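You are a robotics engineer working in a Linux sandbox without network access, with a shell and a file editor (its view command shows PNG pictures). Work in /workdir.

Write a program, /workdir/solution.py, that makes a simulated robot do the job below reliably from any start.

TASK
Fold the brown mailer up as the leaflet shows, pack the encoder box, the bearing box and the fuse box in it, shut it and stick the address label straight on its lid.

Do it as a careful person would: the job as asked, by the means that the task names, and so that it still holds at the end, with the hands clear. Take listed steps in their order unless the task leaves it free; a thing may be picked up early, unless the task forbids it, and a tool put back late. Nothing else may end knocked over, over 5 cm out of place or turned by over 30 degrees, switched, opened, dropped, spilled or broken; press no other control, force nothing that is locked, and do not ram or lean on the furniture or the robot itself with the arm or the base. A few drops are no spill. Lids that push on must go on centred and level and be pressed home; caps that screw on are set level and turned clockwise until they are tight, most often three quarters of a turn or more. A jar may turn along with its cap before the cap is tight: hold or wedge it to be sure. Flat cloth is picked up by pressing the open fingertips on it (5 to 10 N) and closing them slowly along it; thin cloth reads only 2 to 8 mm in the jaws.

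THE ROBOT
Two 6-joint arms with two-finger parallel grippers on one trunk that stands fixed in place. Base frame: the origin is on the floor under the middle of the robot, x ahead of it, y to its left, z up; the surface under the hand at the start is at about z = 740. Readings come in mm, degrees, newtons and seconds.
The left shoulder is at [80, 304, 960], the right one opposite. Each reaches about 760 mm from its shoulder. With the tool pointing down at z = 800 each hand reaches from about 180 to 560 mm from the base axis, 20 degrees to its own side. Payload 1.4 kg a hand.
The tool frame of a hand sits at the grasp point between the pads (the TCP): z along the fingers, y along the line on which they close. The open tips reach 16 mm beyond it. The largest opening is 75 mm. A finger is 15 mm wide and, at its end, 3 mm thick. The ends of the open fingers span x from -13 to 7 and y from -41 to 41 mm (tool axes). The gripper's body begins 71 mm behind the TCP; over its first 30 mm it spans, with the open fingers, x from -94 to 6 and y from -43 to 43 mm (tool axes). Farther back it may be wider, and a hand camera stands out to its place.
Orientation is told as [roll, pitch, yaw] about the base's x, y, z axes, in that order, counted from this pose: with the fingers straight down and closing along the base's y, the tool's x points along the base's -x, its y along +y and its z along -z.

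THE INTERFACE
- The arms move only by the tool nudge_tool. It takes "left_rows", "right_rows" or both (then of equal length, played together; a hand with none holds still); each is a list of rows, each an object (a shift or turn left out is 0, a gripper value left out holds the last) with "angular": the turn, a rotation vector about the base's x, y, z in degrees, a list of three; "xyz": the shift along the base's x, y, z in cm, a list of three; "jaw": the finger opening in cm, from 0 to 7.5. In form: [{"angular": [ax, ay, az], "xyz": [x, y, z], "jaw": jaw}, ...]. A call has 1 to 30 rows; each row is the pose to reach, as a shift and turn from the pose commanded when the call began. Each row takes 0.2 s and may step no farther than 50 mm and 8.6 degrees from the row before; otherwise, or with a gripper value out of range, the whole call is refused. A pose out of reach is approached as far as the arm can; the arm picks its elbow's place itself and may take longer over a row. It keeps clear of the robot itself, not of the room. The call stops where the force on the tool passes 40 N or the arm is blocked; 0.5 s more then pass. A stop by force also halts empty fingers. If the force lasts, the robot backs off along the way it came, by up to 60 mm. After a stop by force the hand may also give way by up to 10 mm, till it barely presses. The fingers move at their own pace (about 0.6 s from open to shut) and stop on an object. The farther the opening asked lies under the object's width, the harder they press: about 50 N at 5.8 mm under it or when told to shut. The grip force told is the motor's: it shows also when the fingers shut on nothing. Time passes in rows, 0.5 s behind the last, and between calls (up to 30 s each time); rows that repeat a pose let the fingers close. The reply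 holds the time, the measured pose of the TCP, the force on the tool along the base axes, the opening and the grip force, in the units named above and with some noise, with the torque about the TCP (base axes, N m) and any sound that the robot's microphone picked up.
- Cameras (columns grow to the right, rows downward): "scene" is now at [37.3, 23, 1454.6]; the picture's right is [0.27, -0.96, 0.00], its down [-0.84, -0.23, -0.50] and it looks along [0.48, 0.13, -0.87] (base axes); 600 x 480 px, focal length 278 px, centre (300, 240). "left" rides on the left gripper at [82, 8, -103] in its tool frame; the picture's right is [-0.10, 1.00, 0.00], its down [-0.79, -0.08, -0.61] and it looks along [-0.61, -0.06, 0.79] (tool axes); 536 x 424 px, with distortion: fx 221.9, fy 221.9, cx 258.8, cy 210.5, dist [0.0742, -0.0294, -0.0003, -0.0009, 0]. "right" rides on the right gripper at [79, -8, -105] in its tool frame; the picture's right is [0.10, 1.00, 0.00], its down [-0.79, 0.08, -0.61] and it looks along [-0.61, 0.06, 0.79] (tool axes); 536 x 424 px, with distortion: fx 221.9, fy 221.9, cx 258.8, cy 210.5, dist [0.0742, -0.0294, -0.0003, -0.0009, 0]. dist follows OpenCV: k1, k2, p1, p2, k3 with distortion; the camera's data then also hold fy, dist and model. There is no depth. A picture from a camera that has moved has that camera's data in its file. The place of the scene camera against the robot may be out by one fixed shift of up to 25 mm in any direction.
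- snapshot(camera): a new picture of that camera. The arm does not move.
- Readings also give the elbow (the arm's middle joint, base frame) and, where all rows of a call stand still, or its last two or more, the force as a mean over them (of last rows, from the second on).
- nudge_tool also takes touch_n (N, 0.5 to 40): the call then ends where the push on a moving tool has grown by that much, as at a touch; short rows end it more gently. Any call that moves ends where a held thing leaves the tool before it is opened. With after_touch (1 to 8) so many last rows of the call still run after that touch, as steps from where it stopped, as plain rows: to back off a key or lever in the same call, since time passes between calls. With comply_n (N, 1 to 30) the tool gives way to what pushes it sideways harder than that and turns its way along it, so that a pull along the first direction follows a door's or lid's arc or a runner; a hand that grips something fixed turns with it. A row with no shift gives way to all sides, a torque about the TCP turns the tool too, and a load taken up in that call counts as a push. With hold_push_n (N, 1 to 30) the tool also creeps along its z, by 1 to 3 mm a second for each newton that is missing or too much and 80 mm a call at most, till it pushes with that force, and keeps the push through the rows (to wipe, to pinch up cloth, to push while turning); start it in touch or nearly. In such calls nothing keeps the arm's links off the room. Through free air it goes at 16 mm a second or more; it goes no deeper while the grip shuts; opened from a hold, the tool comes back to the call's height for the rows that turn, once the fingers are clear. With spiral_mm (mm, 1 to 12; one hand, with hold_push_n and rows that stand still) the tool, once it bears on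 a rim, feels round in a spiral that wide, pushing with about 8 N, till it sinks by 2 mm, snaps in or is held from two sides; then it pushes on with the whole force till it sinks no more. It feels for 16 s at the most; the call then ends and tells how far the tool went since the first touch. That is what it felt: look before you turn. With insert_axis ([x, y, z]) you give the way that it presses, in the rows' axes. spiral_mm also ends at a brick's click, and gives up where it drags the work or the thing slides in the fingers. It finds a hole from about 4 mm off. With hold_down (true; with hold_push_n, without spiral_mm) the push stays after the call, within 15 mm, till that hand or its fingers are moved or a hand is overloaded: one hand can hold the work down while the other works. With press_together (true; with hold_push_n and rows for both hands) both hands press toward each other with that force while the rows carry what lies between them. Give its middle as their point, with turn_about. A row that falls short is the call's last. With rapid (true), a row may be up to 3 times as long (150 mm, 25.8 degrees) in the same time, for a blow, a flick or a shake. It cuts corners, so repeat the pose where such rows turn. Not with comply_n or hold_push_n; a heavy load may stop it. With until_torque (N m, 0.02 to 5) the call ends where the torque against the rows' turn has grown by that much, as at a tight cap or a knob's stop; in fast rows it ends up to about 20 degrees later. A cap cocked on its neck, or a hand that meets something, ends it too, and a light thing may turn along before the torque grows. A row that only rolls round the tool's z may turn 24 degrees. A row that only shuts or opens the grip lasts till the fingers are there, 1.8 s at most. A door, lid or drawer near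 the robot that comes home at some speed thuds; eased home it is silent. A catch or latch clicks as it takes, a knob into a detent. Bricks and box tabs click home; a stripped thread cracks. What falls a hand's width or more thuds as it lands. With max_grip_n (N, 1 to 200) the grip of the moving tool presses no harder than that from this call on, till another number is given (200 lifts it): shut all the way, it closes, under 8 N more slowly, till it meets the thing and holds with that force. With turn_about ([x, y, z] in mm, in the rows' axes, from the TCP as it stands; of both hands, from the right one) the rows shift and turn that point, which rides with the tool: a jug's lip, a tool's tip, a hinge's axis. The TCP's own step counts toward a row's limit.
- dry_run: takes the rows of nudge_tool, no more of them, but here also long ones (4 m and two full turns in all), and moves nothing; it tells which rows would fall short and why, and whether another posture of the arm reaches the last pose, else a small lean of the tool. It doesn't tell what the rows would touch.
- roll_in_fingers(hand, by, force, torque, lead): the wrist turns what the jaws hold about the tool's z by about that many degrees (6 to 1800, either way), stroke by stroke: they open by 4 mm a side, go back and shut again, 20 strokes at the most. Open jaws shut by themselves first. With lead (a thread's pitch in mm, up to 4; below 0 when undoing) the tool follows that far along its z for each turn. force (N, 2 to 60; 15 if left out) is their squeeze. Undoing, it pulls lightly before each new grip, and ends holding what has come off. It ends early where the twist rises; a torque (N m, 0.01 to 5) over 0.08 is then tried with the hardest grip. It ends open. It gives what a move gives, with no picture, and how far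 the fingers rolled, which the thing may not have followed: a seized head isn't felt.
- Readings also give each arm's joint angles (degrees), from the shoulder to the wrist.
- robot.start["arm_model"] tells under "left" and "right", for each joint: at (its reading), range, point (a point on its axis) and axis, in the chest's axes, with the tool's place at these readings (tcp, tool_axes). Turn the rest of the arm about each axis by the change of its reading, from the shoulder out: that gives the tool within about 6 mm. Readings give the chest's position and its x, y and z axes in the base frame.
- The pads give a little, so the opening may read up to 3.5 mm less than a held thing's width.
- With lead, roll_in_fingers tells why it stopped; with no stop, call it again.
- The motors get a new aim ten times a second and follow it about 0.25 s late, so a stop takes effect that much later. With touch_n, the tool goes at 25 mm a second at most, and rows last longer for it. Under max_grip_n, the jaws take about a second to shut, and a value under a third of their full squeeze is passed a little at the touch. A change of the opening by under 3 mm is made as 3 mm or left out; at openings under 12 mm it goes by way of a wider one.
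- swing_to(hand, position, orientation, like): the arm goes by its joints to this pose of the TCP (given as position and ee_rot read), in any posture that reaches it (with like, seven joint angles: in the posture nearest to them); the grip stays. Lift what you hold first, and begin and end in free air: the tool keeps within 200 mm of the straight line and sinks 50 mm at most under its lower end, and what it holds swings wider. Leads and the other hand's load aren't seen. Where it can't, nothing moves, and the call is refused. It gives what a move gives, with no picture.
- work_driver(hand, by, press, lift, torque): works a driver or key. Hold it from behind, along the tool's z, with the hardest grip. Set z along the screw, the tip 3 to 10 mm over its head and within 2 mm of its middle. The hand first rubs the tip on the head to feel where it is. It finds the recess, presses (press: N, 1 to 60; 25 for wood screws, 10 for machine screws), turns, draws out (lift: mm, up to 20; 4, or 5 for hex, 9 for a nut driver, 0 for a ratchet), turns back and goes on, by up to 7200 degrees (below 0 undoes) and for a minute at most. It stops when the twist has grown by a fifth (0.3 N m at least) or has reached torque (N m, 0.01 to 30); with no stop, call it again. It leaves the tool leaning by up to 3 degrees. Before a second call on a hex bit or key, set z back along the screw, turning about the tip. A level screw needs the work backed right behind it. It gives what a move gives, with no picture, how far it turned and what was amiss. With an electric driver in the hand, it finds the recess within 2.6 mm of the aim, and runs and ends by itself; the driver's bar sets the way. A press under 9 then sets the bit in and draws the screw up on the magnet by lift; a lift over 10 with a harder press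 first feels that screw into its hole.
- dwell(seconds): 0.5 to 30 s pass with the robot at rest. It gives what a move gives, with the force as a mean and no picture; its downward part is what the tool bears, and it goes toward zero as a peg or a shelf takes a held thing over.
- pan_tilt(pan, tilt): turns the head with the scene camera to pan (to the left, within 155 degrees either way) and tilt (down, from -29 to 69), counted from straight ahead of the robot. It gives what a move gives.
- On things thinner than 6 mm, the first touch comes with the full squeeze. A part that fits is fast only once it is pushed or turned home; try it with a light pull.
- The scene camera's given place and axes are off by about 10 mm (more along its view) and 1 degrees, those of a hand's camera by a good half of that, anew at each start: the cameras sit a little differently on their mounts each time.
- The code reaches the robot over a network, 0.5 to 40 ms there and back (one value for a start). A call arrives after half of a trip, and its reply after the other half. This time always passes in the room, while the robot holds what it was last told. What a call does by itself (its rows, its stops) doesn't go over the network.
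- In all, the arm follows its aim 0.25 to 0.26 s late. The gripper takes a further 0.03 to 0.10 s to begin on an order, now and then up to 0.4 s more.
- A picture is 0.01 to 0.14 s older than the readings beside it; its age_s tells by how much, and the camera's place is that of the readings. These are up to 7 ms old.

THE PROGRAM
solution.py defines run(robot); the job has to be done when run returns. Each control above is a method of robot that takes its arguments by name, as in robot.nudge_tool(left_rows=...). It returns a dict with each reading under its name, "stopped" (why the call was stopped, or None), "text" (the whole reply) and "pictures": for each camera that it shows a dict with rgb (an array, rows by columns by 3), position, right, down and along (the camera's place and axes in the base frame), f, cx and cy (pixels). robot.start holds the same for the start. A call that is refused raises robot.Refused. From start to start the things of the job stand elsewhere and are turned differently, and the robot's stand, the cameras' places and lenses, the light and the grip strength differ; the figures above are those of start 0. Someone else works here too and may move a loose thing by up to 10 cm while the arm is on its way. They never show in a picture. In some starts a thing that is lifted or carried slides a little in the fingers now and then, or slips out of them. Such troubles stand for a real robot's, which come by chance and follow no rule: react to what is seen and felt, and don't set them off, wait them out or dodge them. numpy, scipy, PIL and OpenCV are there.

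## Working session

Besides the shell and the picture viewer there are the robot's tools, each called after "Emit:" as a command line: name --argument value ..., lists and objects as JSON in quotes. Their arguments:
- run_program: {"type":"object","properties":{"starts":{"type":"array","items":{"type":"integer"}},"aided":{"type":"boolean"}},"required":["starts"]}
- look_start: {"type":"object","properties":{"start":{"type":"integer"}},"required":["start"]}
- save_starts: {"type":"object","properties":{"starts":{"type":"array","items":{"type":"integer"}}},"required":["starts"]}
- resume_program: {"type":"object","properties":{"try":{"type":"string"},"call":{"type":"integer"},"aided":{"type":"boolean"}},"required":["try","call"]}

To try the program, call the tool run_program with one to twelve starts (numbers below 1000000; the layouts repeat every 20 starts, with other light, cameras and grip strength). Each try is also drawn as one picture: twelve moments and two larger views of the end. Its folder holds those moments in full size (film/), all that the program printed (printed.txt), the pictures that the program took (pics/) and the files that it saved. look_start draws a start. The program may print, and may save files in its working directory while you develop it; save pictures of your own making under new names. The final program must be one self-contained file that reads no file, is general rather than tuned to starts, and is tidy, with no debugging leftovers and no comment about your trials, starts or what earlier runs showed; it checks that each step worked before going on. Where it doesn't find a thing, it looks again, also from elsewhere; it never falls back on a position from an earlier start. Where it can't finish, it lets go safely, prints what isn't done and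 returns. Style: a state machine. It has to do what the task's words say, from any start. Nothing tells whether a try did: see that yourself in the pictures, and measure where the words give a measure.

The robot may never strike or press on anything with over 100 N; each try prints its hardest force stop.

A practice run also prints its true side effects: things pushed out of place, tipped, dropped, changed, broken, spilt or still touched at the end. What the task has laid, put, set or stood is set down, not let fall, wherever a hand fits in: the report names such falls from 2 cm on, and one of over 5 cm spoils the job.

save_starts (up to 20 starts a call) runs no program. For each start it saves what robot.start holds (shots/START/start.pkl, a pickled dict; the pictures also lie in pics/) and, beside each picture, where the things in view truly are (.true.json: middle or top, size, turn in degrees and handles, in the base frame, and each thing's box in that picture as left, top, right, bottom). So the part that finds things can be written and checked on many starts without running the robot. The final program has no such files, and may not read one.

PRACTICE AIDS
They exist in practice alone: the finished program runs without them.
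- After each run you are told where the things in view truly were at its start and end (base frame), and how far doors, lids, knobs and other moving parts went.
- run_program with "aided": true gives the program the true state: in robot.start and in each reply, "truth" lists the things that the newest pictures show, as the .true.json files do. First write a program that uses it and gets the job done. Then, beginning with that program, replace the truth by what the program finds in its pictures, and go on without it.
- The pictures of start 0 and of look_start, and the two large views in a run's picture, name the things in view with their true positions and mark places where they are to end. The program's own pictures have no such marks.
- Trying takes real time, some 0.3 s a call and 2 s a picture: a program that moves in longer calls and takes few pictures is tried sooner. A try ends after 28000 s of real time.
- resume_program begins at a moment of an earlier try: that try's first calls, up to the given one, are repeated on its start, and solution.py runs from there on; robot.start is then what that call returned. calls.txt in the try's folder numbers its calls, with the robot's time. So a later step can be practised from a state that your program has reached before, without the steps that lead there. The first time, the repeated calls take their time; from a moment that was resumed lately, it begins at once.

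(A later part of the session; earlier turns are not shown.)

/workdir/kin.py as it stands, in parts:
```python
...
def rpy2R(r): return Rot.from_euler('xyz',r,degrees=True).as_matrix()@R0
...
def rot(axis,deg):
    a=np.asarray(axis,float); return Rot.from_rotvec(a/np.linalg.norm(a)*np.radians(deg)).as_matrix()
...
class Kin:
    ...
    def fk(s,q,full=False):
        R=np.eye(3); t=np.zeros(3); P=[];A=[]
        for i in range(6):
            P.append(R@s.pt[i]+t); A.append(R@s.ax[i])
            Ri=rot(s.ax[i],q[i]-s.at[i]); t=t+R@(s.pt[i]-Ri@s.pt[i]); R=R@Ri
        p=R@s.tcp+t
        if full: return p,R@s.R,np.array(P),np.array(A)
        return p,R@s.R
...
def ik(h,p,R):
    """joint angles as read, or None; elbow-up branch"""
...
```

```bash
cd /workdir; python3 - <<'E'
import pickle,numpy as np
from kin import *
np.set_printoptions(precision=2,suppress=True,linewidth=200)
d=pickle.load(open(f'shots/4/start.pkl','rb'))
for st in (4,8):
  log=pickle.load(open(f'runs/004_start{st}/fric.pkl','rb'))
  for h in ('left','right'):
    k=Kin(d['arm_model'][h]); D=[]
    for l in log[2:]:
        qc=ik(h,*l[1][h]); q=ik(h,np.array(l[2][h+'_position']),rpy2R(l[2][h+'_ee_rot']))
        p,R,P,A=k.fk(q,True); F=np.array(l[2][h+'_ft_force']); M=np.array(l[2][h+'_ft_torque'])
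        J=np.vstack([np.cross(A,(p-P)/1000).T,A.T]); D.append((J,np.radians(qc-q),F,M))
    print(st,h)
    for name,f in (('inv',lambda J:np.linalg.inv(J.T)),('pinvF',lambda J:np.vstack([np.linalg.pinv(J[:3].T),np.linalg.pinv(J[3:].T)]))):
      for sl,nm in ((slice(0,3),'F'),(slice(3,6),'M')):
        X=np.vstack([np.hstack([-f(J)*e,f(J)])[sl] for J,e,F,M in D]); y=np.concatenate([np.r_[F,M][sl] for J,e,F,M in D])
        c=np.linalg.lstsq(X,y,rcond=None)[0]; print(name,nm,c,'res %.2f of %.2f'%((X@c-y).std(),y.std()))
E
```

```text
4 left
inv F [27.17 24.38 22.14  0.51  5.32 -0.26 -0.44 -0.13 -0.24 -0.15  0.09  0.4 ] res 0.76 of 2.09
inv M [-2.35  0.06 -0.51  2.31  2.67  1.78 -0.03  0.   -0.02 -0.02  0.01 -0.01] res 0.03 of 0.05
pinvF F [ 44.62  17.5  109.55   5.53 -10.25 -75.06   0.12   0.14  -0.24   0.27   0.12  -0.72] res 1.07 of 2.09
pinvF M [-0.98 -0.    1.33  9.58  3.57  4.27  0.    0.    0.    0.   -0.   -0.  ] res 0.02 of 0.05
4 right
inv F [25.84 26.04 17.26  0.8   6.14  3.79 -0.    0.12 -0.03  0.08 -0.09  0.07] res 0.84 of 2.05
inv M [-0.15 -0.01 -0.74  2.5   2.35  2.37 -0.02  0.01 -0.04 -0.04  0.01 -0.01] res 0.03 of 0.06
pinvF F [ 37.04  17.88 106.73   6.18  -9.12  -4.33   0.11   0.69  -0.74   0.89  -0.2   -1.36] res 0.98 of 2.05
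pinvF M [-1.17 -0.28  1.73 10.18  3.48  5.27 -0.02  0.    0.    0.   -0.01 -0.02] res 0.03 of 0.06
8 left
inv F [27.67 27.17 20.48  1.87  4.1   0.79  0.59  0.05 -0.09  0.02 -0.16 -0.54] res 0.70 of 1.97
inv M [-2.98  0.02 -0.36  2.48  2.43  1.71 -0.04  0.01 -0.06 -0.06  0.02 -0.01] res 0.03 of 0.05
pinvF F [ 47.16  19.02 104.93   3.91  -8.61 -65.32   0.14   0.26  -0.26   0.43   0.15  -0.49] res 1.09 of 1.97
pinvF M [-0.27 -0.    0.91 10.16  3.26  4.38 -0.02  0.    0.    0.   -0.01 -0.03] res 0.03 of 0.05
8 right
inv F [28.47 25.7  14.99  0.33  1.47  2.04  0.02 -0.14 -0.28 -0.15  0.08 -0.05] res 0.90 of 2.05
inv M [-1.4   0.16 -0.94  2.52  2.23  2.   -0.04  0.02 -0.02 -0.02  0.02 -0.02] res 0.03 of 0.06
pinvF F [ 42.04  17.38 103.46   3.07  -9.12 -16.62  -0.01   0.49  -0.83   0.68  -0.19  -0.77] res 1.03 of 2.05
pinvF M [-1.8   0.12  2.27 10.26  3.13  4.7  -0.01  0.01  0.01  0.01 -0.01 -0.03] res 0.03 of 0.06
```

```bash
cd /workdir; python3 - <<'E'
import pickle,numpy as np
from kin import *
from scipy.optimize import minimize
np.set_printoptions(precision=2,suppress=True,linewidth=200)
d=pickle.load(open(f'shots/4/start.pkl','rb'))
for st in (4,):
  log=pickle.load(open(f'runs/004_start{st}/fric.pkl','rb'))
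  for h in ('left','right'):
    k=Kin(d['arm_model'][h]); D=[]
    for l in log[2:]:
        qc=ik(h,*l[1][h]); q=ik(h,np.array(l[2][h+'_position']),rpy2R(l[2][h+'_ee_rot']))
        p,R,P,A=k.fk(q,True); F=np.array(l[2][h+'_ft_force']); M=np.array(l[2][h+'_ft_torque'])
        J=np.vstack([np.cross(A,(p-P)/1000).T,A.T]); D.append((J,np.radians(qc-q),F,M))
    def fit(x,pr=False):
        lam=np.exp(np.r_[[x[0]]*3,[x[1]]*3]); w=np.r_[[1]*3,[15]*3]
        f=lambda J:np.linalg.solve(J@J.T+np.diag(lam),J)*w[:,None]
        X=np.vstack([np.hstack([-f(J)*e,f(J)]) for J,e,F,M in D]); y=np.concatenate([np.r_[F,M]*w for J,e,F,M in D])
        c=np.linalg.lstsq(X,y,rcond=None)[0]; r=(X@c-y).reshape(-1,6)
        if pr: print(np.exp(x),c,r.std(0)/w)
        return r.std()
    o=minimize(fit,[-6,0],method='Nelder-Mead'); fit(o.x,True); print(np.exp(o.x)*1000)
    for l in log[2:22]: print(l[0],l[2][h+'_ft_force'],l[2][h+'_ft_torque']) if h=='left' and l[0][2] in(5,3) else 0
E
```

```text
[0.03 9.53] [ 60.4   27.9  124.12   8.19  22.68  30.6   -0.12  -0.03   0.03  -0.05  -0.11  -0.15] [1.57 0.87 0.76 0.03 0.05 0.03]
[  28.15 9534.14]
('joint', 0, 5) [3.1, 0.6, 0.1] [-0.03, 0.06, -0.08]
('joint', 0, 5) [3.6, 0.1, -0.1] [-0.02, 0.04, -0.1]
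('joint', 0, 3) [3.0, -1.5, 0.1] [-0.05, 0.03, -0.06]
[0.03 9.09] [ 54.87  31.05 129.72  12.67  19.91  36.69  -0.     0.18   0.03   0.14  -0.13  -0.08] [1.35 0.81 0.74 0.03 0.06 0.03]
[  31.8  9093.99]
```

```bash
cd /workdir; cat > cam.py <<'E'
import numpy as np, cv2, json
from scipy.spatial.transform import Rotation as Rot
class Cam:
    def __init__(s,d,rgb=None):
        s.rgb=d.get('rgb') if rgb is None else rgb
        s.p=np.array(d['position'],float); u,_,v=np.linalg.svd(np.array([d['right'],d['down'],d['along']],float).T); s.R=u@v
        s.f=np.array([d['f'],d.get('fy',d['f'])]); s.c=np.array([d['cx'],d['cy']]); s.dist=np.array(d.get('dist',[0]*5),float)
    def moved(s,x):
        import copy; c=copy.copy(s); c.p=s.p+x[:3]; c.R=Rot.from_rotvec(np.radians(x[3:6])).as_matrix()@s.R; return c
    def proj(s,P):
        X=(np.asarray(P,float)-s.p)@s.R; z=np.maximum(X[...,2],1); x=X[...,0]/z; y=X[...,1]/z
        r2=np.minimum(x*x+y*y,2.6); k1,k2,p1,p2,k3=s.dist; g=1+k1*r2+k2*r2*r2+k3*r2**3
        return np.stack([x*g+2*p1*x*y+p2*(r2+2*x*x),y*g+p1*(r2+2*y*y)+2*p2*x*y],-1)*s.f+s.c
    def ray(s,uv):
        uv=np.asarray(uv,float); K=np.array([[s.f[0],0,s.c[0]],[0,s.f[1],s.c[1]],[0,0,1]])
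        n=cv2.undistortPointsIter(uv.reshape(-1,1,2),K,s.dist,None,None,(3,30,1e-6)).reshape(uv.shape)
        return np.concatenate([n,np.ones(n.shape[:-1]+(1,))],-1)@s.R.T
    def onz(s,uv,z):
        r=s.ray(uv); return s.p+r*((z-s.p[2])/r[...,2:3])
def load(f):
    f=f.replace('.png',''); return Cam(json.load(open(f+'.json')),cv2.imread(f+'.png')[...,::-1].copy())
E
python3 - <<'E'
from cam import *
from kin import rot
import glob
np.set_printoptions(precision=2,suppress=True,linewidth=200)
Rm=rot([0,0,1],-93.6); pm=np.array([381,39,743.])
u,v=np.meshgrid(np.arange(-260,260,1.),np.arange(290,-140,-1.)); P=np.stack([u,v,0*u],-1)@Rm.T+pm
out=[]
for f in ('029_right','032_right','034_right','040_left','042_left','044_left'):
    c=load('runs/003_start4/pics/'+f); m=c.proj(P).astype('f4'); im=cv2.remap(c.rgb,m[...,0],m[...,1],1)
    im=np.clip(im*1.3,0,255).astype('uint8')
    for x in (-240.5,-168.5,-161.5,-88,88,161.5,168.5,240.5): cv2.line(im,(int(x+260),290-46),(int(x+260),290+46),(0,255,0))
    for y in (-119.5,-46.5,46.5,119.5,209.5): cv2.line(im,(260-85,int(290-y)),(260+85,int(290-y)),(0,255,0))
    out.append(im[...,::-1])
cv2.imwrite('v/a.png',np.vstack([np.hstack(out[:3]),np.hstack(out[3:])]))
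import json
for i in range(20):
  for cn in ('scene','left','right'):
    t={x['name']:x for x in json.load(open(f'shots/{i}/pics/000_{cn}.true.json'))['things']}
    if 'brown mailer' not in t: continue
    m=t['brown mailer']; R=rot([0,0,1],m['yaw'])
    for n,x in t.items():
        if 'pivot' in x:
            f=lambda p:(np.array(p)-m['centre'])@R
            globals().setdefault('acc',{}).setdefault(n,[]).append(np.r_[f(x['pivot'])[:2],f(x['centre'])[:2],f(x.get('handles',[x['centre']])[0])[:2]])
for n in sorted(acc): print(n[13:].ljust(18),len(acc[n]),np.mean(acc[n],0))
E
```

```text
back wall          45 [ 0.04 46.46  0.2  83.34  0.2  83.34]
front wall         42 [ -0.08 -46.49  -0.12 -82.6   -0.12 -82.6 ]
left back ear      33 [ -84.92   83.74 -105.2    81.37 -119.4    77.8 ]
left front ear     30 [ -84.9   -83.63 -105.39  -81.16 -119.47  -77.37]
left inner wall    39 [-168.09   -0.   -203.79    0.06 -232.23   -0.01]
left lid wing      24 [ -76.88  162.93 -103.4   162.85 -132.4   174.42]
left outer wall    33 [ -88.18    0.01 -124.94   -0.13 -124.94   -0.13]
left wall top      27 [-161.23   -0.17 -164.75   -0.07 -164.75   -0.07]
lid                21 [  0.08 119.39  -0.06 164.53  -0.06 164.53]
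right back ear     45 [ 85.05  83.75 105.35  81.31 119.45  77.72]
right front ear    45 [ 85.02 -83.62 105.42 -81.46 119.47 -77.46]
right inner wall   39 [168.15  -0.02 203.79  -0.13 232.25   0.01]
right lid wing     24 [ 76.91 162.94 103.17 163.07 132.39 170.18]
right outer wall   51 [ 88.23   0.09 125.06   0.09 125.06   0.09]
right wall top     45 [161.21   0.09 164.95  -0.06 164.95  -0.06]
tuck flap          15 [ -0.07 209.14  -0.11 241.86   0.05 267.3 ]
```

View /workdir/v/a.png

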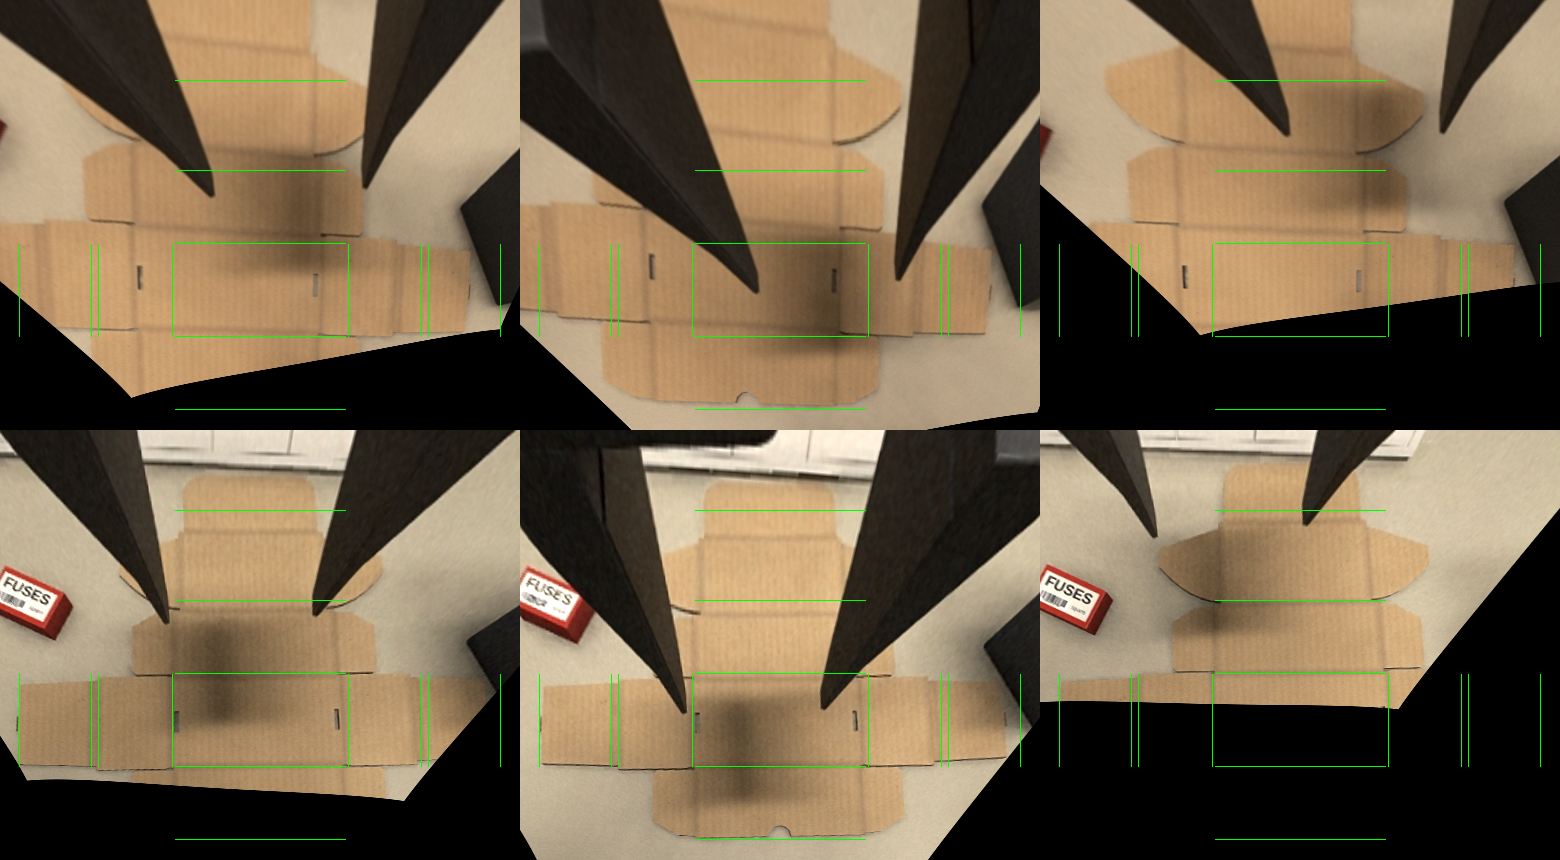

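```bash
cd /workdir; cat > fit0.py <<'E'
from cam import *
from kin import rot
from scipy.optimize import least_squares
from scipy import ndimage as ni
np.set_printoptions(precision=2,suppress=True,linewidth=200)
HALF=[(0,-109),(7,-112),(10,-119),(85,-119),(85,-116.5),(108,-116.5),(126,-103),(126,-49),(88,-49),(88,-46.5),(168,-46.5),(168,-42.5),(239.5,-42.5),(239.5,42.5),(168,42.5),(168,46.5),(88,46.5),(88,49),(126,49),(126,103),(108,116.5),(85,116.5),(85,119.4),(77,119.4),(95,123),(120,140),(140,168),(140,182),(90,204),(77,205),(77,209),(70,209),(70,262),(58,274),(0,274)]
def samples(poly,step=4):
    P=[];T=[]
    for a,b in zip(poly[:-1],poly[1:]):
        a,b=np.array(a,float),np.array(b,float); L=np.linalg.norm(b-a); n=int(L/step)
        if L<9: continue
        for t in (np.arange(n)+.5)/n: P.append(a+(b-a)*t);T.append((b-a)/L)
    return np.array(P),np.array(T)
def outline(half):
    full=half+[(-x,y) for x,y in half[::-1][1:]]; P,T=samples(full); N=np.c_[T[:,1],-T[:,0]]
    return np.c_[P,0*P[:,0]],np.c_[N,0*P[:,0]]
def chroma(rgb):
    f=cv2.GaussianBlur(rgb.astype('f4'),(0,0),0.7)+4; return np.log(f[...,0]/f[...,2]),f.mean(-1)
def fit(c,P,N,x=np.zeros(6),ranges=(30,20,12,8,5,3,3),ridge=None):
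    ch,lum=chroma(c.rgb); x=np.array(x,float)
    for Rg in ranges:
        cc=c.moved(x); a=cc.proj(P); n=cc.proj(P+N)-a; t=cc.proj(P+np.cross([0,0,1],N))-a; t/=np.linalg.norm(t,axis=1)[:,None]
        n=n-t*(n*t).sum(1)[:,None]; n/=np.linalg.norm(n,axis=1)[:,None]
        s=np.arange(-Rg-3,Rg+3.01,.5); Q=(a[:,None]+n[:,None]*s[:,None]).astype('f4')
        v=cv2.remap(ch,Q[...,0],Q[...,1],1,borderValue=np.nan); l=cv2.remap(lum,Q[...,0],Q[...,1],1)
        g=np.nan_to_num(v[:,:-6]-v[:,6:]); g[np.minimum(l[:,:-6],l[:,6:])<65]=0
        k=g.argmax(1); ok=(g.max(1)>.12); d=s[3:-3][k]; tgt=a+n*d[:,None]
        def res(x):
            r=((c.moved(x).proj(P[ok])-tgt[ok])*n[ok]).sum(1); return np.r_[r,x[:3]/20,x[3:]/10]
        x=least_squares(res,x,loss='cauchy',f_scale=max(.7,Rg/4)).x
    return x,np.median(abs(res(x))),ok.sum()
if __name__=='__main__':
    Rm=rot([0,0,1],-93.6); pm=np.array([381,39,743.]); P,N=outline(HALF); P=P@Rm.T+pm; N=N@Rm.T
    u,v=np.meshgrid(np.arange(-255,255,1/3),np.arange(285,-130,-1/3)); G=np.stack([u,v,0*u],-1)@Rm.T+pm
    S=0;W=0
    for f in ('027_right','029_right','032_right','034_right','037_left','040_left','042_left','044_left'):
        c=load('runs/003_start4/pics/'+f); x,e,n=fit(c,P,N,[0,0,0,5,0,0] if 0 else np.zeros(6),(40,40,30,30,20,20,12,8,5,3,3)); print(f,x,e,n); cc=c.moved(x)
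        m=cc.proj(G).astype('f4'); im=cv2.remap(c.rgb,m[...,0],m[...,1],cv2.INTER_CUBIC).astype('f4')
        ok=cv2.remap(cv2.erode(cv2.morphologyEx((c.rgb.mean(-1)>62).astype('u1'),cv2.MORPH_CLOSE,np.ones((5,5))),np.ones((7,7))),m[...,0],m[...,1],0)
        w=ok*(150/np.linalg.norm(G-cc.p,axis=-1))**8*(1 if 'left' in f else .3)+1e-12
        if e<.8: S=S+im*w[...,None]; W=W+w
    im=np.clip(S/W[...,None]*1.35,0,255).astype('u1'); cv2.imwrite('v/mosaic.png',im[...,::-1])
    full=np.array(HALF+[(-x,y) for x,y in HALF[::-1]])
    cv2.polylines(im,[np.c_[(full[:,0]+255)*3,(285-full[:,1])*3].astype('i4')],True,(0,0,255))
    for x in (-168.1,-161.2,-88.2,88.2,161.2,168.1): cv2.line(im,(int((x+255)*3),(285-20)*3),(int((x+255)*3),(285+20)*3),(0,255,0))
    for y in (-46.5,46.5,119.4,209.1): cv2.line(im,((255-30)*3,int((285-y)*3)),((255+30)*3,int((285-y)*3)),(0,255,0))
    cv2.imwrite('v/a.png',im[...,::-1])
E
python3 fit0.py
```

```text
027_right [ 5.02 -6.57  8.82 -3.96  4.78  0.83] 0.6840790566441506 205
029_right [ 10.7  -10.33   2.18  -4.26   4.06   0.96] 0.6200292890049994 265
032_right [ 11.35 -11.79   4.65  -4.56   4.53   1.07] 0.5115903684480759 318
034_right [ 0.31 -5.62  1.24 -4.15  2.72  0.94] 0.7483458483216539 196
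037_left [-12.96   1.66  -0.25   0.35  -3.83  -0.88] 0.8134620937023831 253
040_left [-12.9   -1.83  -2.98  -0.24  -3.71  -0.85] 0.5740975170037652 287
042_left [-12.81   1.54  -0.58  -0.63  -2.9   -1.05] 0.9357937471230404 348
044_left [-14.47  -4.11  -1.01   0.61  -3.76  -0.69] 0.9592819447124641 210
```

View /workdir/v/a.png

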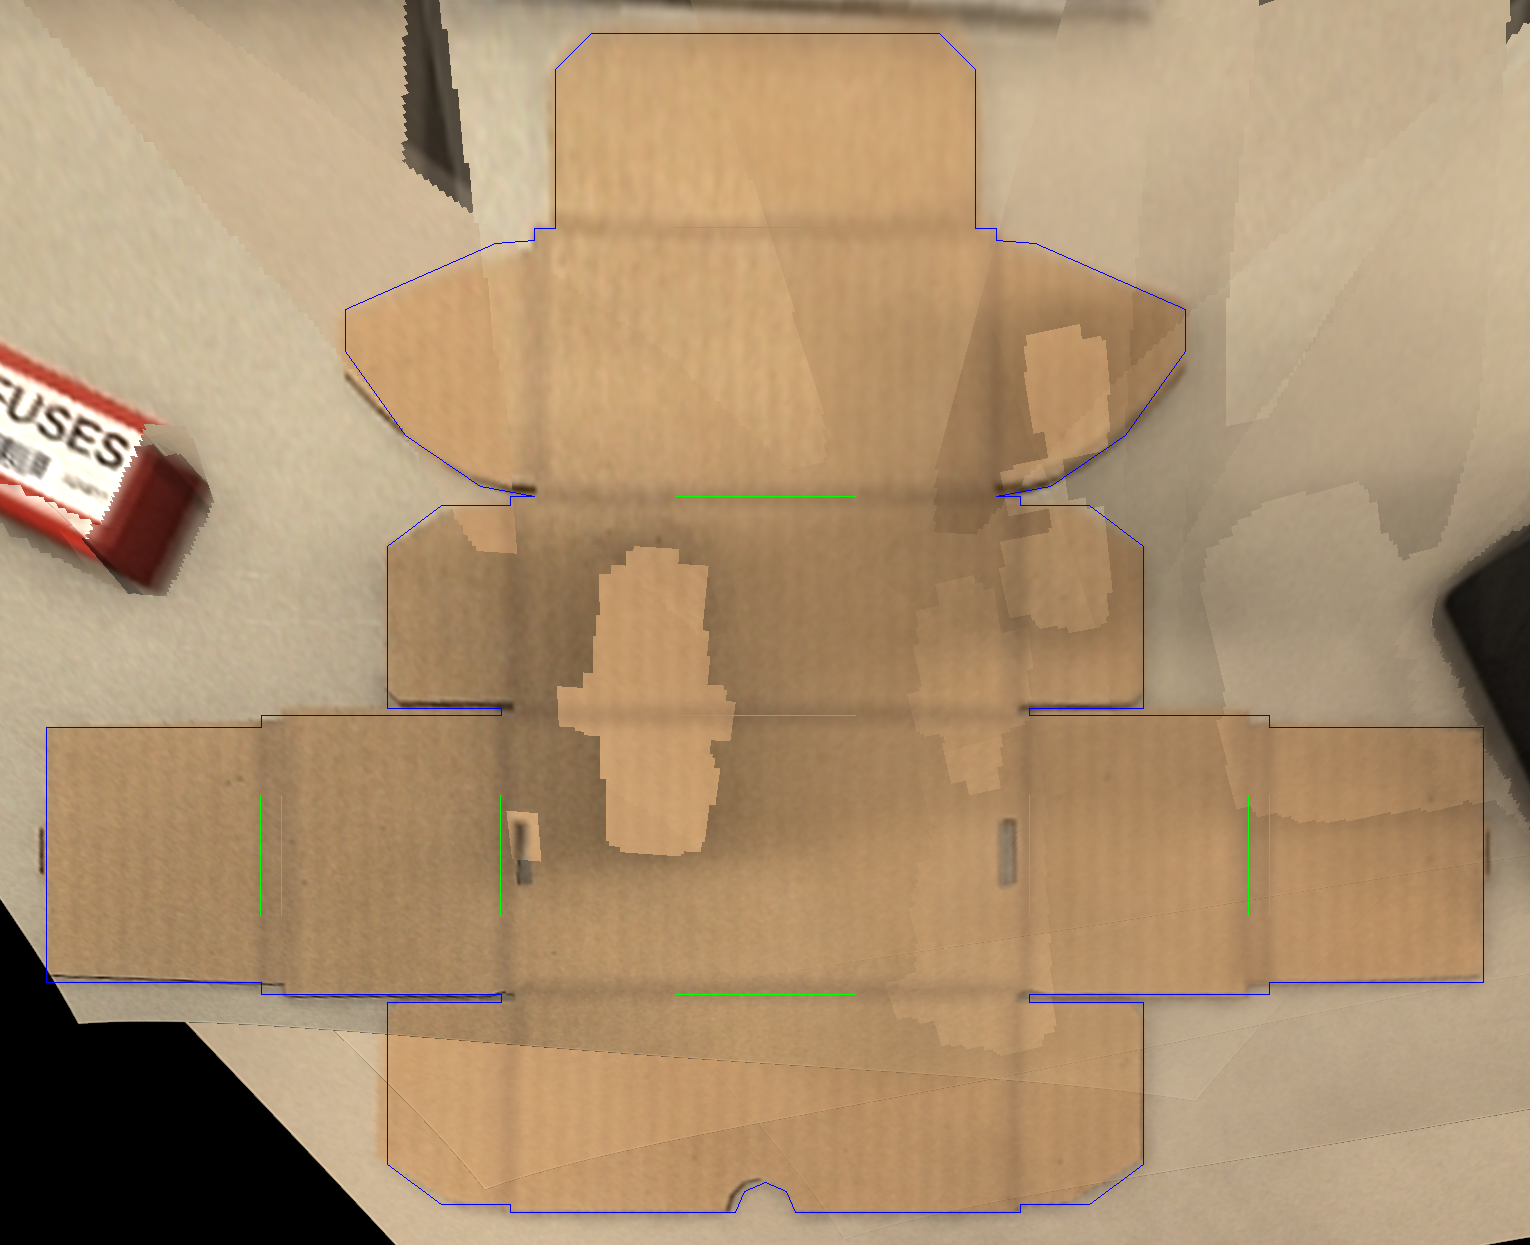

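```bash
cd /workdir; mkdir -p src; cat > src/a_geom.py <<'E'
import copy

import cv2
import numpy as np
from scipy.optimize import least_squares
from scipy.spatial.transform import Rotation

X, Y, Z = np.eye(3)
SIDES = ("left", "right")


# ------------------------------------------------------------------ geometry

def unit(v):
    v = np.asarray(v, float)
    return v / np.linalg.norm(v, axis=-1, keepdims=True)


def turn(rotvec):
    """Matrix of a rotation vector in degrees."""
    return cv2.Rodrigues(np.radians(np.asarray(rotvec, float)))[0]


def rotvec(R):
    return Rotation.from_matrix(R).as_rotvec(degrees=True)


def wrap(deg, period=360.0):
    return (deg + period / 2) % period - period / 2


def cosd(deg):
    return np.cos(np.radians(deg))


def sind(deg):
    return np.sin(np.radians(deg))


class Pose:
    """A rigid frame: origin p (mm) and axes R (columns)."""

    def __init__(self, p=(0, 0, 0), R=np.eye(3)):
        self.p = np.array(p, float)
        self.R = np.array(R, float)

    def __mul__(self, other):
        return Pose(self.p + self.R @ other.p, self.R @ other.R)

    def __call__(self, points):
        return np.asarray(points, float) @ self.R.T + self.p

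    def inv(self):
        return Pose(-self.R.T @ self.p, self.R.T)

    def shifted(self, shift):
        return Pose(self.p + shift, self.R)

    def nudged(self, six):
        return Pose(self.p + six[:3], turn(six[3:6]) @ self.R)

    def minus(self, other):
        return np.r_[self.p - other.p, rotvec(self.R @ other.R.T)]

    def toward(self, other, share):
        return self.nudged(other.minus(self) * share)

    @property
    def yaw(self):
        return np.degrees(np.arctan2(self.R[1, 0], self.R[0, 0]))


def flat_pose(x, y, z, yaw):
    return Pose((x, y, z), turn(Z * yaw))


FINGERS_DOWN = np.diag([-1.0, 1.0, -1.0])


def from_rpy(rpy):
    return Rotation.from_euler("xyz", rpy, degrees=True).as_matrix() @ FINGERS_DOWN


def tool_axes(along, camera_side):
    """Tool axes with the fingers along one direction and the camera toward another."""
    z = unit(along)
    y = unit(np.cross(z, camera_side))
    return np.column_stack([np.cross(y, z), y, z])


# ---------------------------------------------------------------- kinematics

JOINT_MIN = np.array([-148, -88, 15, -88, 2, -118.0])
JOINT_MAX = np.array([173, 118, 175, 88, 178, 118.0])
UPPER_ARM, FOREARM, WRIST = 264.0, np.array([245.0, 0, 60]), 74.0
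WRIST_TO_TCP = np.array([44.0, 0, 166.3])
TOOL_AT_ZERO = np.array([[0, 0, 1], [0, 1, 0], [-1, 0, 0.0]])


class Linkage:
    """One arm's kinematics; joint angles in degrees as the robot reads them."""

    def __init__(self, side):
        self.sign = 1 if side == "right" else -1
        self.root = np.array([60.0, -300.0 * self.sign, 960.0])

    def chain(self, q):
        """The tool's pose, and a point and the axis of each joint."""
        s = self.sign
        R1 = turn(Z * s * q[0])
        R2 = R1 @ turn(Y * q[1])
        R3 = R2 @ turn(Y * (q[2] - 90))
        R4 = R3 @ turn(Y * q[3])
        R5 = R4 @ turn(Z * s * (90 - q[4]))
        R = R5 @ turn(X * s * q[5]) @ TOOL_AT_ZERO
        shoulder = self.root + 20 * R1[:, 0]
        elbow = shoulder + UPPER_ARM * R2[:, 2]
        bend = elbow + R3 @ FOREARM
        wrist = bend + WRIST * R4[:, 0]
        points = np.array([self.root, shoulder, elbow, bend, wrist, wrist])
        axes = np.array([s * Z, R1[:, 1], R1[:, 1], R1[:, 1], -s * R4[:, 2], s * R5[:, 0]])
        return Pose(wrist + R @ WRIST_TO_TCP, R), points, axes

    def forward(self, q):
        return self.chain(q)[0]

    def inverse(self, pose):
        """Joint angles for a pose; beyond reach the elbow's angle comes out under its limit."""
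        d = pose.p - pose.R @ WRIST_TO_TCP - self.root
        azimuth = np.degrees(np.arctan2(d[1], d[0]))
        R = turn(-Z * azimuth) @ pose.R
        swing = np.degrees(np.arcsin(np.clip(R[1, 2], -1, 1)))
        pitch = wrap(np.degrees(np.arctan2(-R[2, 2], R[0, 2])) - 90) + 90
        out = np.hypot(d[0], d[1]) - 20 - WRIST * cosd(pitch)
        up = d[2] + WRIST * sind(pitch)
        fore = np.linalg.norm(FOREARM)
        c = (out ** 2 + up ** 2 - UPPER_ARM ** 2 - fore ** 2) / (2 * UPPER_ARM * fore)
        bend = np.arccos(np.clip(c, -1, 1))
        q2 = np.degrees(np.arctan2(out, up) - np.arctan2(fore * np.sin(bend), UPPER_ARM + fore * np.cos(bend)))
        q3 = np.degrees(bend + np.arctan2(FOREARM[2], FOREARM[0]))
        M = (turn(Y * pitch) @ turn(Z * swing)).T @ R
        roll = np.degrees(np.arctan2(M[1, 0], -M[2, 0]))
        s = self.sign
        return np.array([s * azimuth, q2, q3 - 100 * max(c - 1, 0), pitch - q2 - q3 + 90, 90 - s * swing, s * roll])

    def margin(self, pose):
        """Degrees left to the nearest joint limit; below zero the pose is out of reach."""
        q = self.inverse(pose)
        return min((q - JOINT_MIN).min(), (JOINT_MAX - q).min())

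    def jacobian(self, q):
        """Metres of the TCP per radian of each joint."""
        pose, points, axes = self.chain(q)
        return np.cross(axes, (pose.p - points) / 1000).T

E
cat > src/b_motion.py <<'E'

# -------------------------------------------------------------------- motion

PLAY = np.array([0.47, 1.36, 1.1, 1.36, 1.13, 1.03])     # degrees by which friction holds each joint back
DROOP = np.array([0.0, 0.08, -0.35, 0.0, 0.0, 0.0])
STIFFNESS = np.array([80.0, 80, 80, 10, 10, 10])         # N m per radian
ROW_MM, ROW_DEG, MAX_ROWS = 48.0, 8.3, 30


class Step:
    """One row of a hand's path: true pose, opening (mm) and the force (N) to press with."""

    def __init__(self, pose, jaw=None, push=None):
        self.pose, self.jaw, self.push = pose, jaw, push


class Arm:
    def __init__(self, side, reading):
        self.side = side
        self.link = Linkage(side)
        self.offset = np.zeros(6)
        self.read(reading)
        self.command = self.link.forward(self.q)
        self.lead = np.zeros(6)
        self.goal = self.pose
        self.jaw = self.width

    def read(self, reading):
        get = lambda name: reading[f"{self.side}_{name}"]
        self.q = self.link.inverse(Pose(get("position"), from_rpy(get("ee_rot"))))
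        self.force = np.array(get("ft_force"))
        self.width = get("grip_width")
        self.squeeze = get("gripper_force")

    def error(self, q):
        """True joint angles less the ones read."""
        return self.offset

    @property
    def pose(self):
        return self.link.forward(self.q + self.error(self.q))

    def joints_for(self, pose):
        q = self.link.inverse(pose)
        return q - self.error(q - self.offset)

    def commands(self, steps):
        """Poses to command so that the joints, held back by friction, follow the steps."""
        q, poses = self.q.copy(), []
        for step in steps:
            wanted = self.joints_for(step.pose)
            moving = np.abs(wanted - q) > 0.2
            self.lead = np.where(moving, np.sign(wanted - q) * PLAY, 0.7 * self.lead)
            q = np.where(moving, wanted, q)
            aim = wanted + self.lead + DROOP
            if step.push is not None:
                aim = aim + np.degrees(self.link.jacobian(wanted).T @ step.push / STIFFNESS)
            poses.append(self.link.forward(np.clip(aim, JOINT_MIN + 0.5, JOINT_MAX - 0.5)))
        return poses


def line(start, end, mm=40.0, deg=7.0, jaw=None, push=None):
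    """Steps along a straight line."""
    d = end.minus(start)
    n = int(max(1, np.ceil(np.linalg.norm(d[:3]) / mm), np.ceil(np.linalg.norm(d[3:]) / deg)))
    return [Step(start.nudged(d * (i + 1) / n), jaw, push) for i in range(n)]


class Rig:
    """Both arms, moved by true poses."""

    def __init__(self, robot):
        self.robot = robot
        self.arms = {side: Arm(side, robot.start) for side in SIDES}
        self.left, self.right = self.arms["left"], self.arms["right"]
        self.reply = robot.start

    def take(self, reply):
        self.reply = reply
        for arm in self.arms.values():
            arm.read(reply)

    def play(self, paths, **options):
        """Runs {arm: steps} together, the shorter path waiting at its end."""
        count = max(len(steps) for steps in paths.values())
        tracks = {}
        for arm, steps in paths.items():
            aims = list(zip(arm.commands(steps), (step.jaw for step in steps)))
            tracks[arm] = [(arm.command, None)] + aims + aims[-1:] * (count - len(steps))
            arm.goal = steps[-1].pose
        rows = []
        for i in range(count):
            gaps = [track[i + 1][0].minus(track[i][0]) for track in tracks.values()]
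            parts = int(max(max(np.linalg.norm(g[:3]) / ROW_MM, np.linalg.norm(g[3:]) / ROW_DEG) for g in gaps)) + 1
            for k in range(1, parts + 1):
                rows.append({arm: (track[i][0].toward(track[i + 1][0], k / parts), track[i + 1][1])
                             for arm, track in tracks.items()})
        for first in range(0, len(rows), MAX_ROWS):
            if not self.send(rows[first:first + MAX_ROWS], options):
                return False
        return True

    def send(self, rows, options):
        arguments = dict(options)
        for arm in rows[0]:
            sent = arguments[f"{arm.side}_rows"] = []
            for row in rows:
                pose, jaw = row[arm]
                d = pose.minus(arm.command)
                sent.append({"xyz": (d[:3] / 10).tolist(), "angular": d[3:].tolist()})
                if jaw is not None:
                    sent[-1]["jaw"] = jaw / 10
                    arm.jaw = jaw
        self.take(self.robot.nudge_tool(**arguments))
        whole = not self.reply["stopped"] and "short" not in self.reply["text"]
        for arm in rows[0]:
            arm.command = rows[-1][arm][0] if whole else arm.link.forward(arm.q + DROOP)
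            if not whole:
                arm.goal = arm.pose
        if not whole:
            print("call cut short:", self.reply["stopped"], [t for t in self.reply["text"].split("\n") if "short" in t])
        return whole

    def go(self, arm, pose, **how):
        return self.play({arm: line(arm.goal, pose, **how)})

E
cat > src/dev.py <<'E'

import pickle
np.set_printoptions(precision=1, suppress=True, linewidth=200)
def truth(o): return {t['name'].replace('brown mailer ',''):t for t in o.get('truth',[])}
def mailer_truth(o):
    t=truth(o)['brown mailer']; return flat_pose(t['centre'][0],t['centre'][1],743,t['yaw'])
def strip(o): return {k:v for k,v in o.items() if k not in('pictures',)}
E
cat > exp.py <<'E'
def run(robot):
    rig=Rig(robot); rng=np.random.default_rng(2); log=[]; M=mailer_truth(robot.start)
    park={a:Pose([300,-a.link.sign*520,950],from_rpy([0,-10,0])) for a in rig.arms.values()}
    rig.play({a:line(a.goal,park[a]) for a in park})
    def snap(a,tag):
        o=robot.snapshot(camera=a.side); log.append(dict(tag=tag,side=a.side,q={b.side:b.q.copy() for b in park},want=a.joints_for(a.goal),cmd=a.link.inverse(a.command),pic=o['pictures'][a.side],M=(M.p,M.R),r=strip(rig.reply)))
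    for a in park:
        s=-a.link.sign
        rig.go(a,Pose([M.p[0],M.p[1]+s*30,900],from_rpy([0,-5,0])))
        for j in (75,40,0):
            rig.go(a,a.goal,jaw=j); snap(a,('jaw',j))
        n=0
        while n<22:
            R=turn([rng.uniform(-30,30),rng.uniform(-40,15),0])@turn(Z*(-s*40+rng.uniform(-100,100)))@FINGERS_DOWN
            look=R@unit([-.25,0,.97]); t=rng.uniform(190,290); cam=M([rng.uniform(-50,50),rng.uniform(0,60),0])-look*t
            P=Pose(cam-R@[82,0,-103],R)
            if not(850<P.p[2]<960 and 200<P.p[0]<M.p[0]+150): continue
            if min(a.link.margin(x.pose) for x in line(a.goal,P))<5 or np.linalg.norm(P.minus(a.goal)[3:])>100: continue
            rig.go(a,P); snap(a,('cal',n)); n+=1
        rig.go(a,Pose([M.p[0],M.p[1]+s*30,920],from_rpy([0,-5,0])))
        rig.go(a,park[a],jaw=75)
    pickle.dump(log,open('cal.pkl','wb'))
E
cat > mk.sh <<'E'
#!/bin/bash
# builds solution.py from src/[a-z]_*.py + dev helpers + exp.py
cd /workdir; cat src/[a-z]_*.py src/dev.py ${1:-exp.py} > solution.py; python3 -m py_compile solution.py
E
chmod +x mk.sh; ./mk.sh; python3 - <<'E'
from solution import *
import kin
d=pickle.load(open('shots/0/start.pkl','rb'))
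for s in SIDES:
    L=Linkage(s); k=kin.Kin(d['arm_model'][s])
    for q in ([10,30,70,50,70,40],[-30,60,100,-20,120,-100]):
        P,pt,ax=L.chain(np.array(q,float)); p,R,PP,A=k.fk(q,True); print(P.minus(Pose(p,R)),abs(ax-A).max().round(3),L.inverse(P))
E
```

```text
[-0. -0. -0. -0.  0. -0.] 0.0 [10. 30. 70. 50. 70. 40.]
[-0.   0.1  0.  -0.   0.  -0. ] 0.0 [ -30.   60.  100.  -20.  120. -100.]
[-0.  0.  0. -0.  0. -0.] 0.0 [10. 30. 70. 50. 70. 40.]
[-0.1  0.1 -0.2  0.   0.  -0. ] 0.0 [ -30.   60.  100.  -20.  120. -100.]
```

Emit:
run_program --starts '[4,19,3]' --aided true

```text
start 4: the program ran to its end; ended at 131 s after 107 calls; force stops 0; side effects: none; picture: runs/005_start4/film.png
truly, at the start (base frame, mm): brown mailer middle [381.0, 39.0, 741.0], turned -94.0 degrees; encoder box middle [578.0, 373.0, 748.0], turned 28.0 degrees; brown mailer inside top [385.0, 39.0, 743.0], turned -94.0 degrees; bearing box middle [576.0, 457.0, 748.0], turned 180.0 degrees; fuse box middle [517.0, 258.0, 748.0], turned -120.0 degrees; address label middle [377.0, -287.0, 815.0], turned -67.0 degrees; label feeder middle [420.0, -268.0, 777.0], turned -67.0 degrees; brown mailer right inner wall middle [368.0, -165.0, 741.0], turned to -0.0 degrees (shut 90.0, open 0.0); brown mailer right wall top middle [371.0, -126.0, 741.0], turned to -0.0 degrees (shut 90.0, open 0.0); brown mailer right outer wall middle [373.0, -86.0, 741.0], turned to -0.0 degrees (shut 90.0, open 0.0); brown mailer right front ear middle [293.0, -61.0, 741.0], turned to -0.0 degrees (shut 90.0, open 0.0); brown mailer right back ear middle [456.0, -71.0, 741.0], turned to 0.0 degrees (shut 90.0, open 0.0); brown mailer left inner wall middle [394.0, 242.0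, 741.0], turned to -0.0 degrees (shut 90.0, open 0.0); brown mailer right lid wing middle [537.0, -74.0, 741.0], turned to 0.0 degrees (shut 90.0, open 0.0)
truly, at the end (base frame, mm): brown mailer middle [381.0, 39.0, 741.0], turned -94.0 degrees; encoder box middle [578.0, 373.0, 748.0], turned 28.0 degrees; brown mailer inside top [385.0, 39.0, 743.0], turned -94.0 degrees; bearing box middle [576.0, 457.0, 748.0], turned 180.0 degrees; fuse box middle [517.0, 258.0, 748.0], turned -120.0 degrees; address label middle [377.0, -287.0, 815.0], turned -67.0 degrees; label feeder middle [420.0, -268.0, 777.0], turned -67.0 degrees; brown mailer left inner wall middle [394.0, 242.0, 741.0], turned to -0.0 degrees (shut 90.0, open 0.0); brown mailer left wall top middle [391.0, 203.0, 741.0], turned to -0.0 degrees (shut 90.0, open 0.0); brown mailer right inner wall middle [368.0, -165.0, 741.0], turned to -0.0 degrees (shut 90.0, open 0.0); brown mailer left outer wall middle [389.0, 164.0, 741.0], turned to -0.0 degrees (shut 90.0, open 0.0); brown mailer left front ear middle [306.0, 149.0, 741.0], turned to -0.0 degrees (shut 90.0, open 0.0); brown mailer right wall top middle [371.0, -126.0, 741.0], turned to -0.0 degrees (shut 90.0, open 0.0)
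truly, parts that move: brown mailer right inner wall turns from 90 (shut) to 0 (open) degrees: -0 at the start, -0 to -0 on the way, -0 at the end; brown mailer right wall top turns from 90 (shut) to 0 (open) degrees: -0 at the start, -0 to -0 on the way, -0 at the end; brown mailer right outer wall turns from 90 (shut) to 0 (open) degrees: -0 at the start, -0 to -0 on the way, -0 at the end; brown mailer right front ear turns from 90 (shut) to 0 (open) degrees: -0 at the start, -0 to -0 on the way, -0 at the end; brown mailer right back ear turns from 90 (shut) to 0 (open) degrees: 0 at the start, 0 to 0 on the way, 0 at the end; brown mailer left inner wall turns from 90 (shut) to 0 (open) degrees: -0 at the start, -0 to -0 on the way, -0 at the end; brown mailer right lid wing turns from 90 (shut) to 0 (open) degrees: 0 at the start, 0 to 0 on the way, 0 at the end; brown mailer left wall top turns from 90 (shut) to 0 (open) degrees: -0 at the start, -0 to -0 on the way, -0 at the end

start 19: the program ran to its end; ended at 131 s after 107 calls; force stops 0; side effects: none; picture: runs/005_start19/film.png
truly, at the start (base frame, mm): brown mailer middle [451.0, 8.0, 741.0], turned -73.0 degrees; encoder box middle [472.0, 424.0, 748.0], turned -57.0 degrees; brown mailer inside top [455.0, 9.0, 743.0], turned -73.0 degrees; bearing box middle [528.0, 270.0, 748.0], turned 175.0 degrees; fuse box middle [567.0, 354.0, 748.0], turned 97.0 degrees; address label middle [538.0, -283.0, 815.0], turned -93.0 degrees; label feeder middle [585.0, -286.0, 777.0], turned -93.0 degrees; brown mailer right front ear middle [405.0, -117.0, 741.0], turned to -0.0 degrees (shut 90.0, open 0.0); brown mailer right inner wall middle [512.0, -186.0, 741.0],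 turned to -0.0 degrees (shut 90.0, open 0.0); brown mailer right wall top middle [501.0, -149.0, 741.0], turned to -0.0 degrees (shut 90.0, open 0.0); brown mailer right outer wall middle [489.0, -111.0, 741.0], turned to -0.0 degrees (shut 90.0, open 0.0); brown mailer left inner wall middle [391.0, 203.0, 741.0], turned to -0.0 degrees (shut 90.0, open 0.0)
truly, at the end (base frame, mm): brown mailer middle [451.0, 8.0, 741.0], turned -73.0 degrees; encoder box middle [472.0, 424.0, 748.0], turned -57.0 degrees; brown mailer inside top [455.0, 9.0, 743.0], turned -73.0 degrees; bearing box middle [528.0, 270.0, 748.0], turned 175.0 degrees; fuse box middle [567.0, 354.0, 748.0], turned 97.0 degrees; address label middle [538.0, -283.0, 815.0], turned -93.0 degrees; brown mailer left inner wall middle [391.0, 203.0, 741.0], turned to -0.0 degrees (shut 90.0, open 0.0); label feeder middle [585.0, -286.0, 777.0], turned -93.0 degrees; brown mailer left wall top middle [402.0, 165.0, 741.0], turned to -0.0 degrees (shut 90.0, open 0.0)
truly, parts that move: brown mailer right front ear turns from 90 (shut) to 0 (open) degrees: -0 at the start, -0 to -0 on the way, -0 at the end; brown mailer right inner wall turns from 90 (shut) to 0 (open) degrees: -0 at the start, -0 to -0 on the way, -0 at the end; brown mailer right wall top turns from 90 (shut) to 0 (open) degrees: -0 at the start, -0 to -0 on the way, -0 at the end; brown mailer right outer wall turns from 90 (shut) to 0 (open) degrees: -0 at the start, -0 to -0 on the way, -0 at the end; brown mailer left inner wall turns from 90 (shut) to 0 (open) degrees: -0 at the start, -0 to -0 on the way, -0 at the end; brown mailer left wall top turns from 90 (shut) to 0 (open) degrees: -0 at the start, -0 to -0 on the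 way, -0 at the end; brown mailer back wall turns from 90 (shut) to 0 (open) degrees: -0 at the start, -0 to -0 on the way, -0 at the end; brown mailer front wall turns from 90 (shut) to 0 (open) degrees: -0 at the start, -0 to -0 on the way, -0 at the end

start 3: the program ran to its end; ended at 132 s after 107 calls; force stops 0; side effects: none; picture: runs/005_start3/film.png
truly, at the start (base frame, mm): brown mailer middle [342.0, -99.0, 741.0], turned -97.0 degrees; encoder box middle [274.0, 132.0, 748.0], turned -60.0 degrees; brown mailer inside top [346.0, -99.0, 743.0], turned -97.0 degrees; bearing box middle [374.0, 250.0, 748.0], turned -123.0 degrees; fuse box middle [269.0, 295.0, 748.0], turned -156.0 degrees; address label middle [376.0, -446.0, 815.0], turned -115.0 degrees; brown mailer left inner wall middle [367.0, 104.0, 741.0], turned to -0.0 degrees (shut 90.0, open 0.0); brown mailer left wall top middle [362.0, 65.0, 741.0], turned to -0.0 degrees (shut 90.0, open 0.0); brown mailer left outer wall middle [358.0, 26.0, 741.0], turned to -0.0 degrees (shut 90.0, open 0.0); brown mailer left front ear middle [274.0, 16.0, 741.0], turned to -0.0 degrees (shut 90.0, open 0.0); brown mailer front wall middle [260.0, -88.0, 741.0], turned to -0.0 degrees (shut 90.0, open 0.0); brown mailer left back ear middle [436.0, -4.0, 741.0], turned to 0.0 degrees (shut 90.0, open 0.0); brown mailer right front ear middle [249.0, -193.0, 741.0], turned to -0.0 degrees (shut 90.0, open 0.0); brown mailer right outer wall middle [327.0, -223.0, 741.0], turned to -0.0 degrees (shut 90.0, open 0.0); brown mailer right wall top middle [322.0, -262.0, 741.0], turned to -0.0 degrees (shut 90.0, open 0.0); brown mailer back wall middle [425.0, -109.0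, 741.0], turned to -0.0 degrees (shut 90.0, open 0.0)
truly, at the end (base frame, mm): brown mailer middle [342.0, -99.0, 741.0], turned -97.0 degrees; encoder box middle [274.0, 132.0, 748.0], turned -60.0 degrees; brown mailer inside top [346.0, -99.0, 743.0], turned -97.0 degrees; bearing box middle [374.0, 250.0, 748.0], turned -123.0 degrees; fuse box middle [269.0, 295.0, 748.0], turned -156.0 degrees; address label middle [376.0, -446.0, 815.0], turned -115.0 degrees; label feeder middle [419.0, -466.0, 777.0], turned -115.0 degrees; brown mailer right inner wall middle [318.0, -301.0, 741.0], turned to -0.0 degrees (shut 90.0, open 0.0); brown mailer right wall top middle [322.0, -262.0, 741.0], turned to -0.0 degrees (shut 90.0, open 0.0); brown mailer right outer wall middle [327.0, -223.0, 741.0], turned to -0.0 degrees (shut 90.0, open 0.0); brown mailer right back ear middle [410.0, -213.0, 741.0], turned to 0.0 degrees (shut 90.0, open 0.0); brown mailer right front ear middle [249.0, -193.0, 741.0], turned to -0.0 degrees (shut 90.0, open 0.0); brown mailer right lid wing middle [491.0, -221.0, 741.0], turned to 0.0 degrees (shut 90.0, open 0.0)
truly, parts that move: brown mailer left inner wall turns from 90 (shut) to 0 (open) degrees: -0 at the start, -0 to -0 on the way, -0 at the end; brown mailer left wall top turns from 90 (shut) to 0 (open) degrees: -0 at the start, -0 to -0 on the way, -0 at the end; brown mailer left outer wall turns from 90 (shut) to 0 (open) degrees: -0 at the start, -0 to -0 on the way, -0 at the end; brown mailer left front ear turns from 90 (shut) to 0 (open) degrees: -0 at the start, -0 to -0 on the way, -0 at the end; brown mailer front wall turns from 90 (shut) to 0 (open) degrees: -0 at the start, -0 to -0 on the way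, -0 at the end; brown mailer left back ear turns from 90 (shut) to 0 (open) degrees: 0 at the start, 0 to 0 on the way, 0 at the end; brown mailer right front ear turns from 90 (shut) to 0 (open) degrees: -0 at the start, -0 to -0 on the way, -0 at the end; brown mailer right outer wall turns from 90 (shut) to 0 (open) degrees: -0 at the start, -0 to -0 on the way, -0 at the end
```

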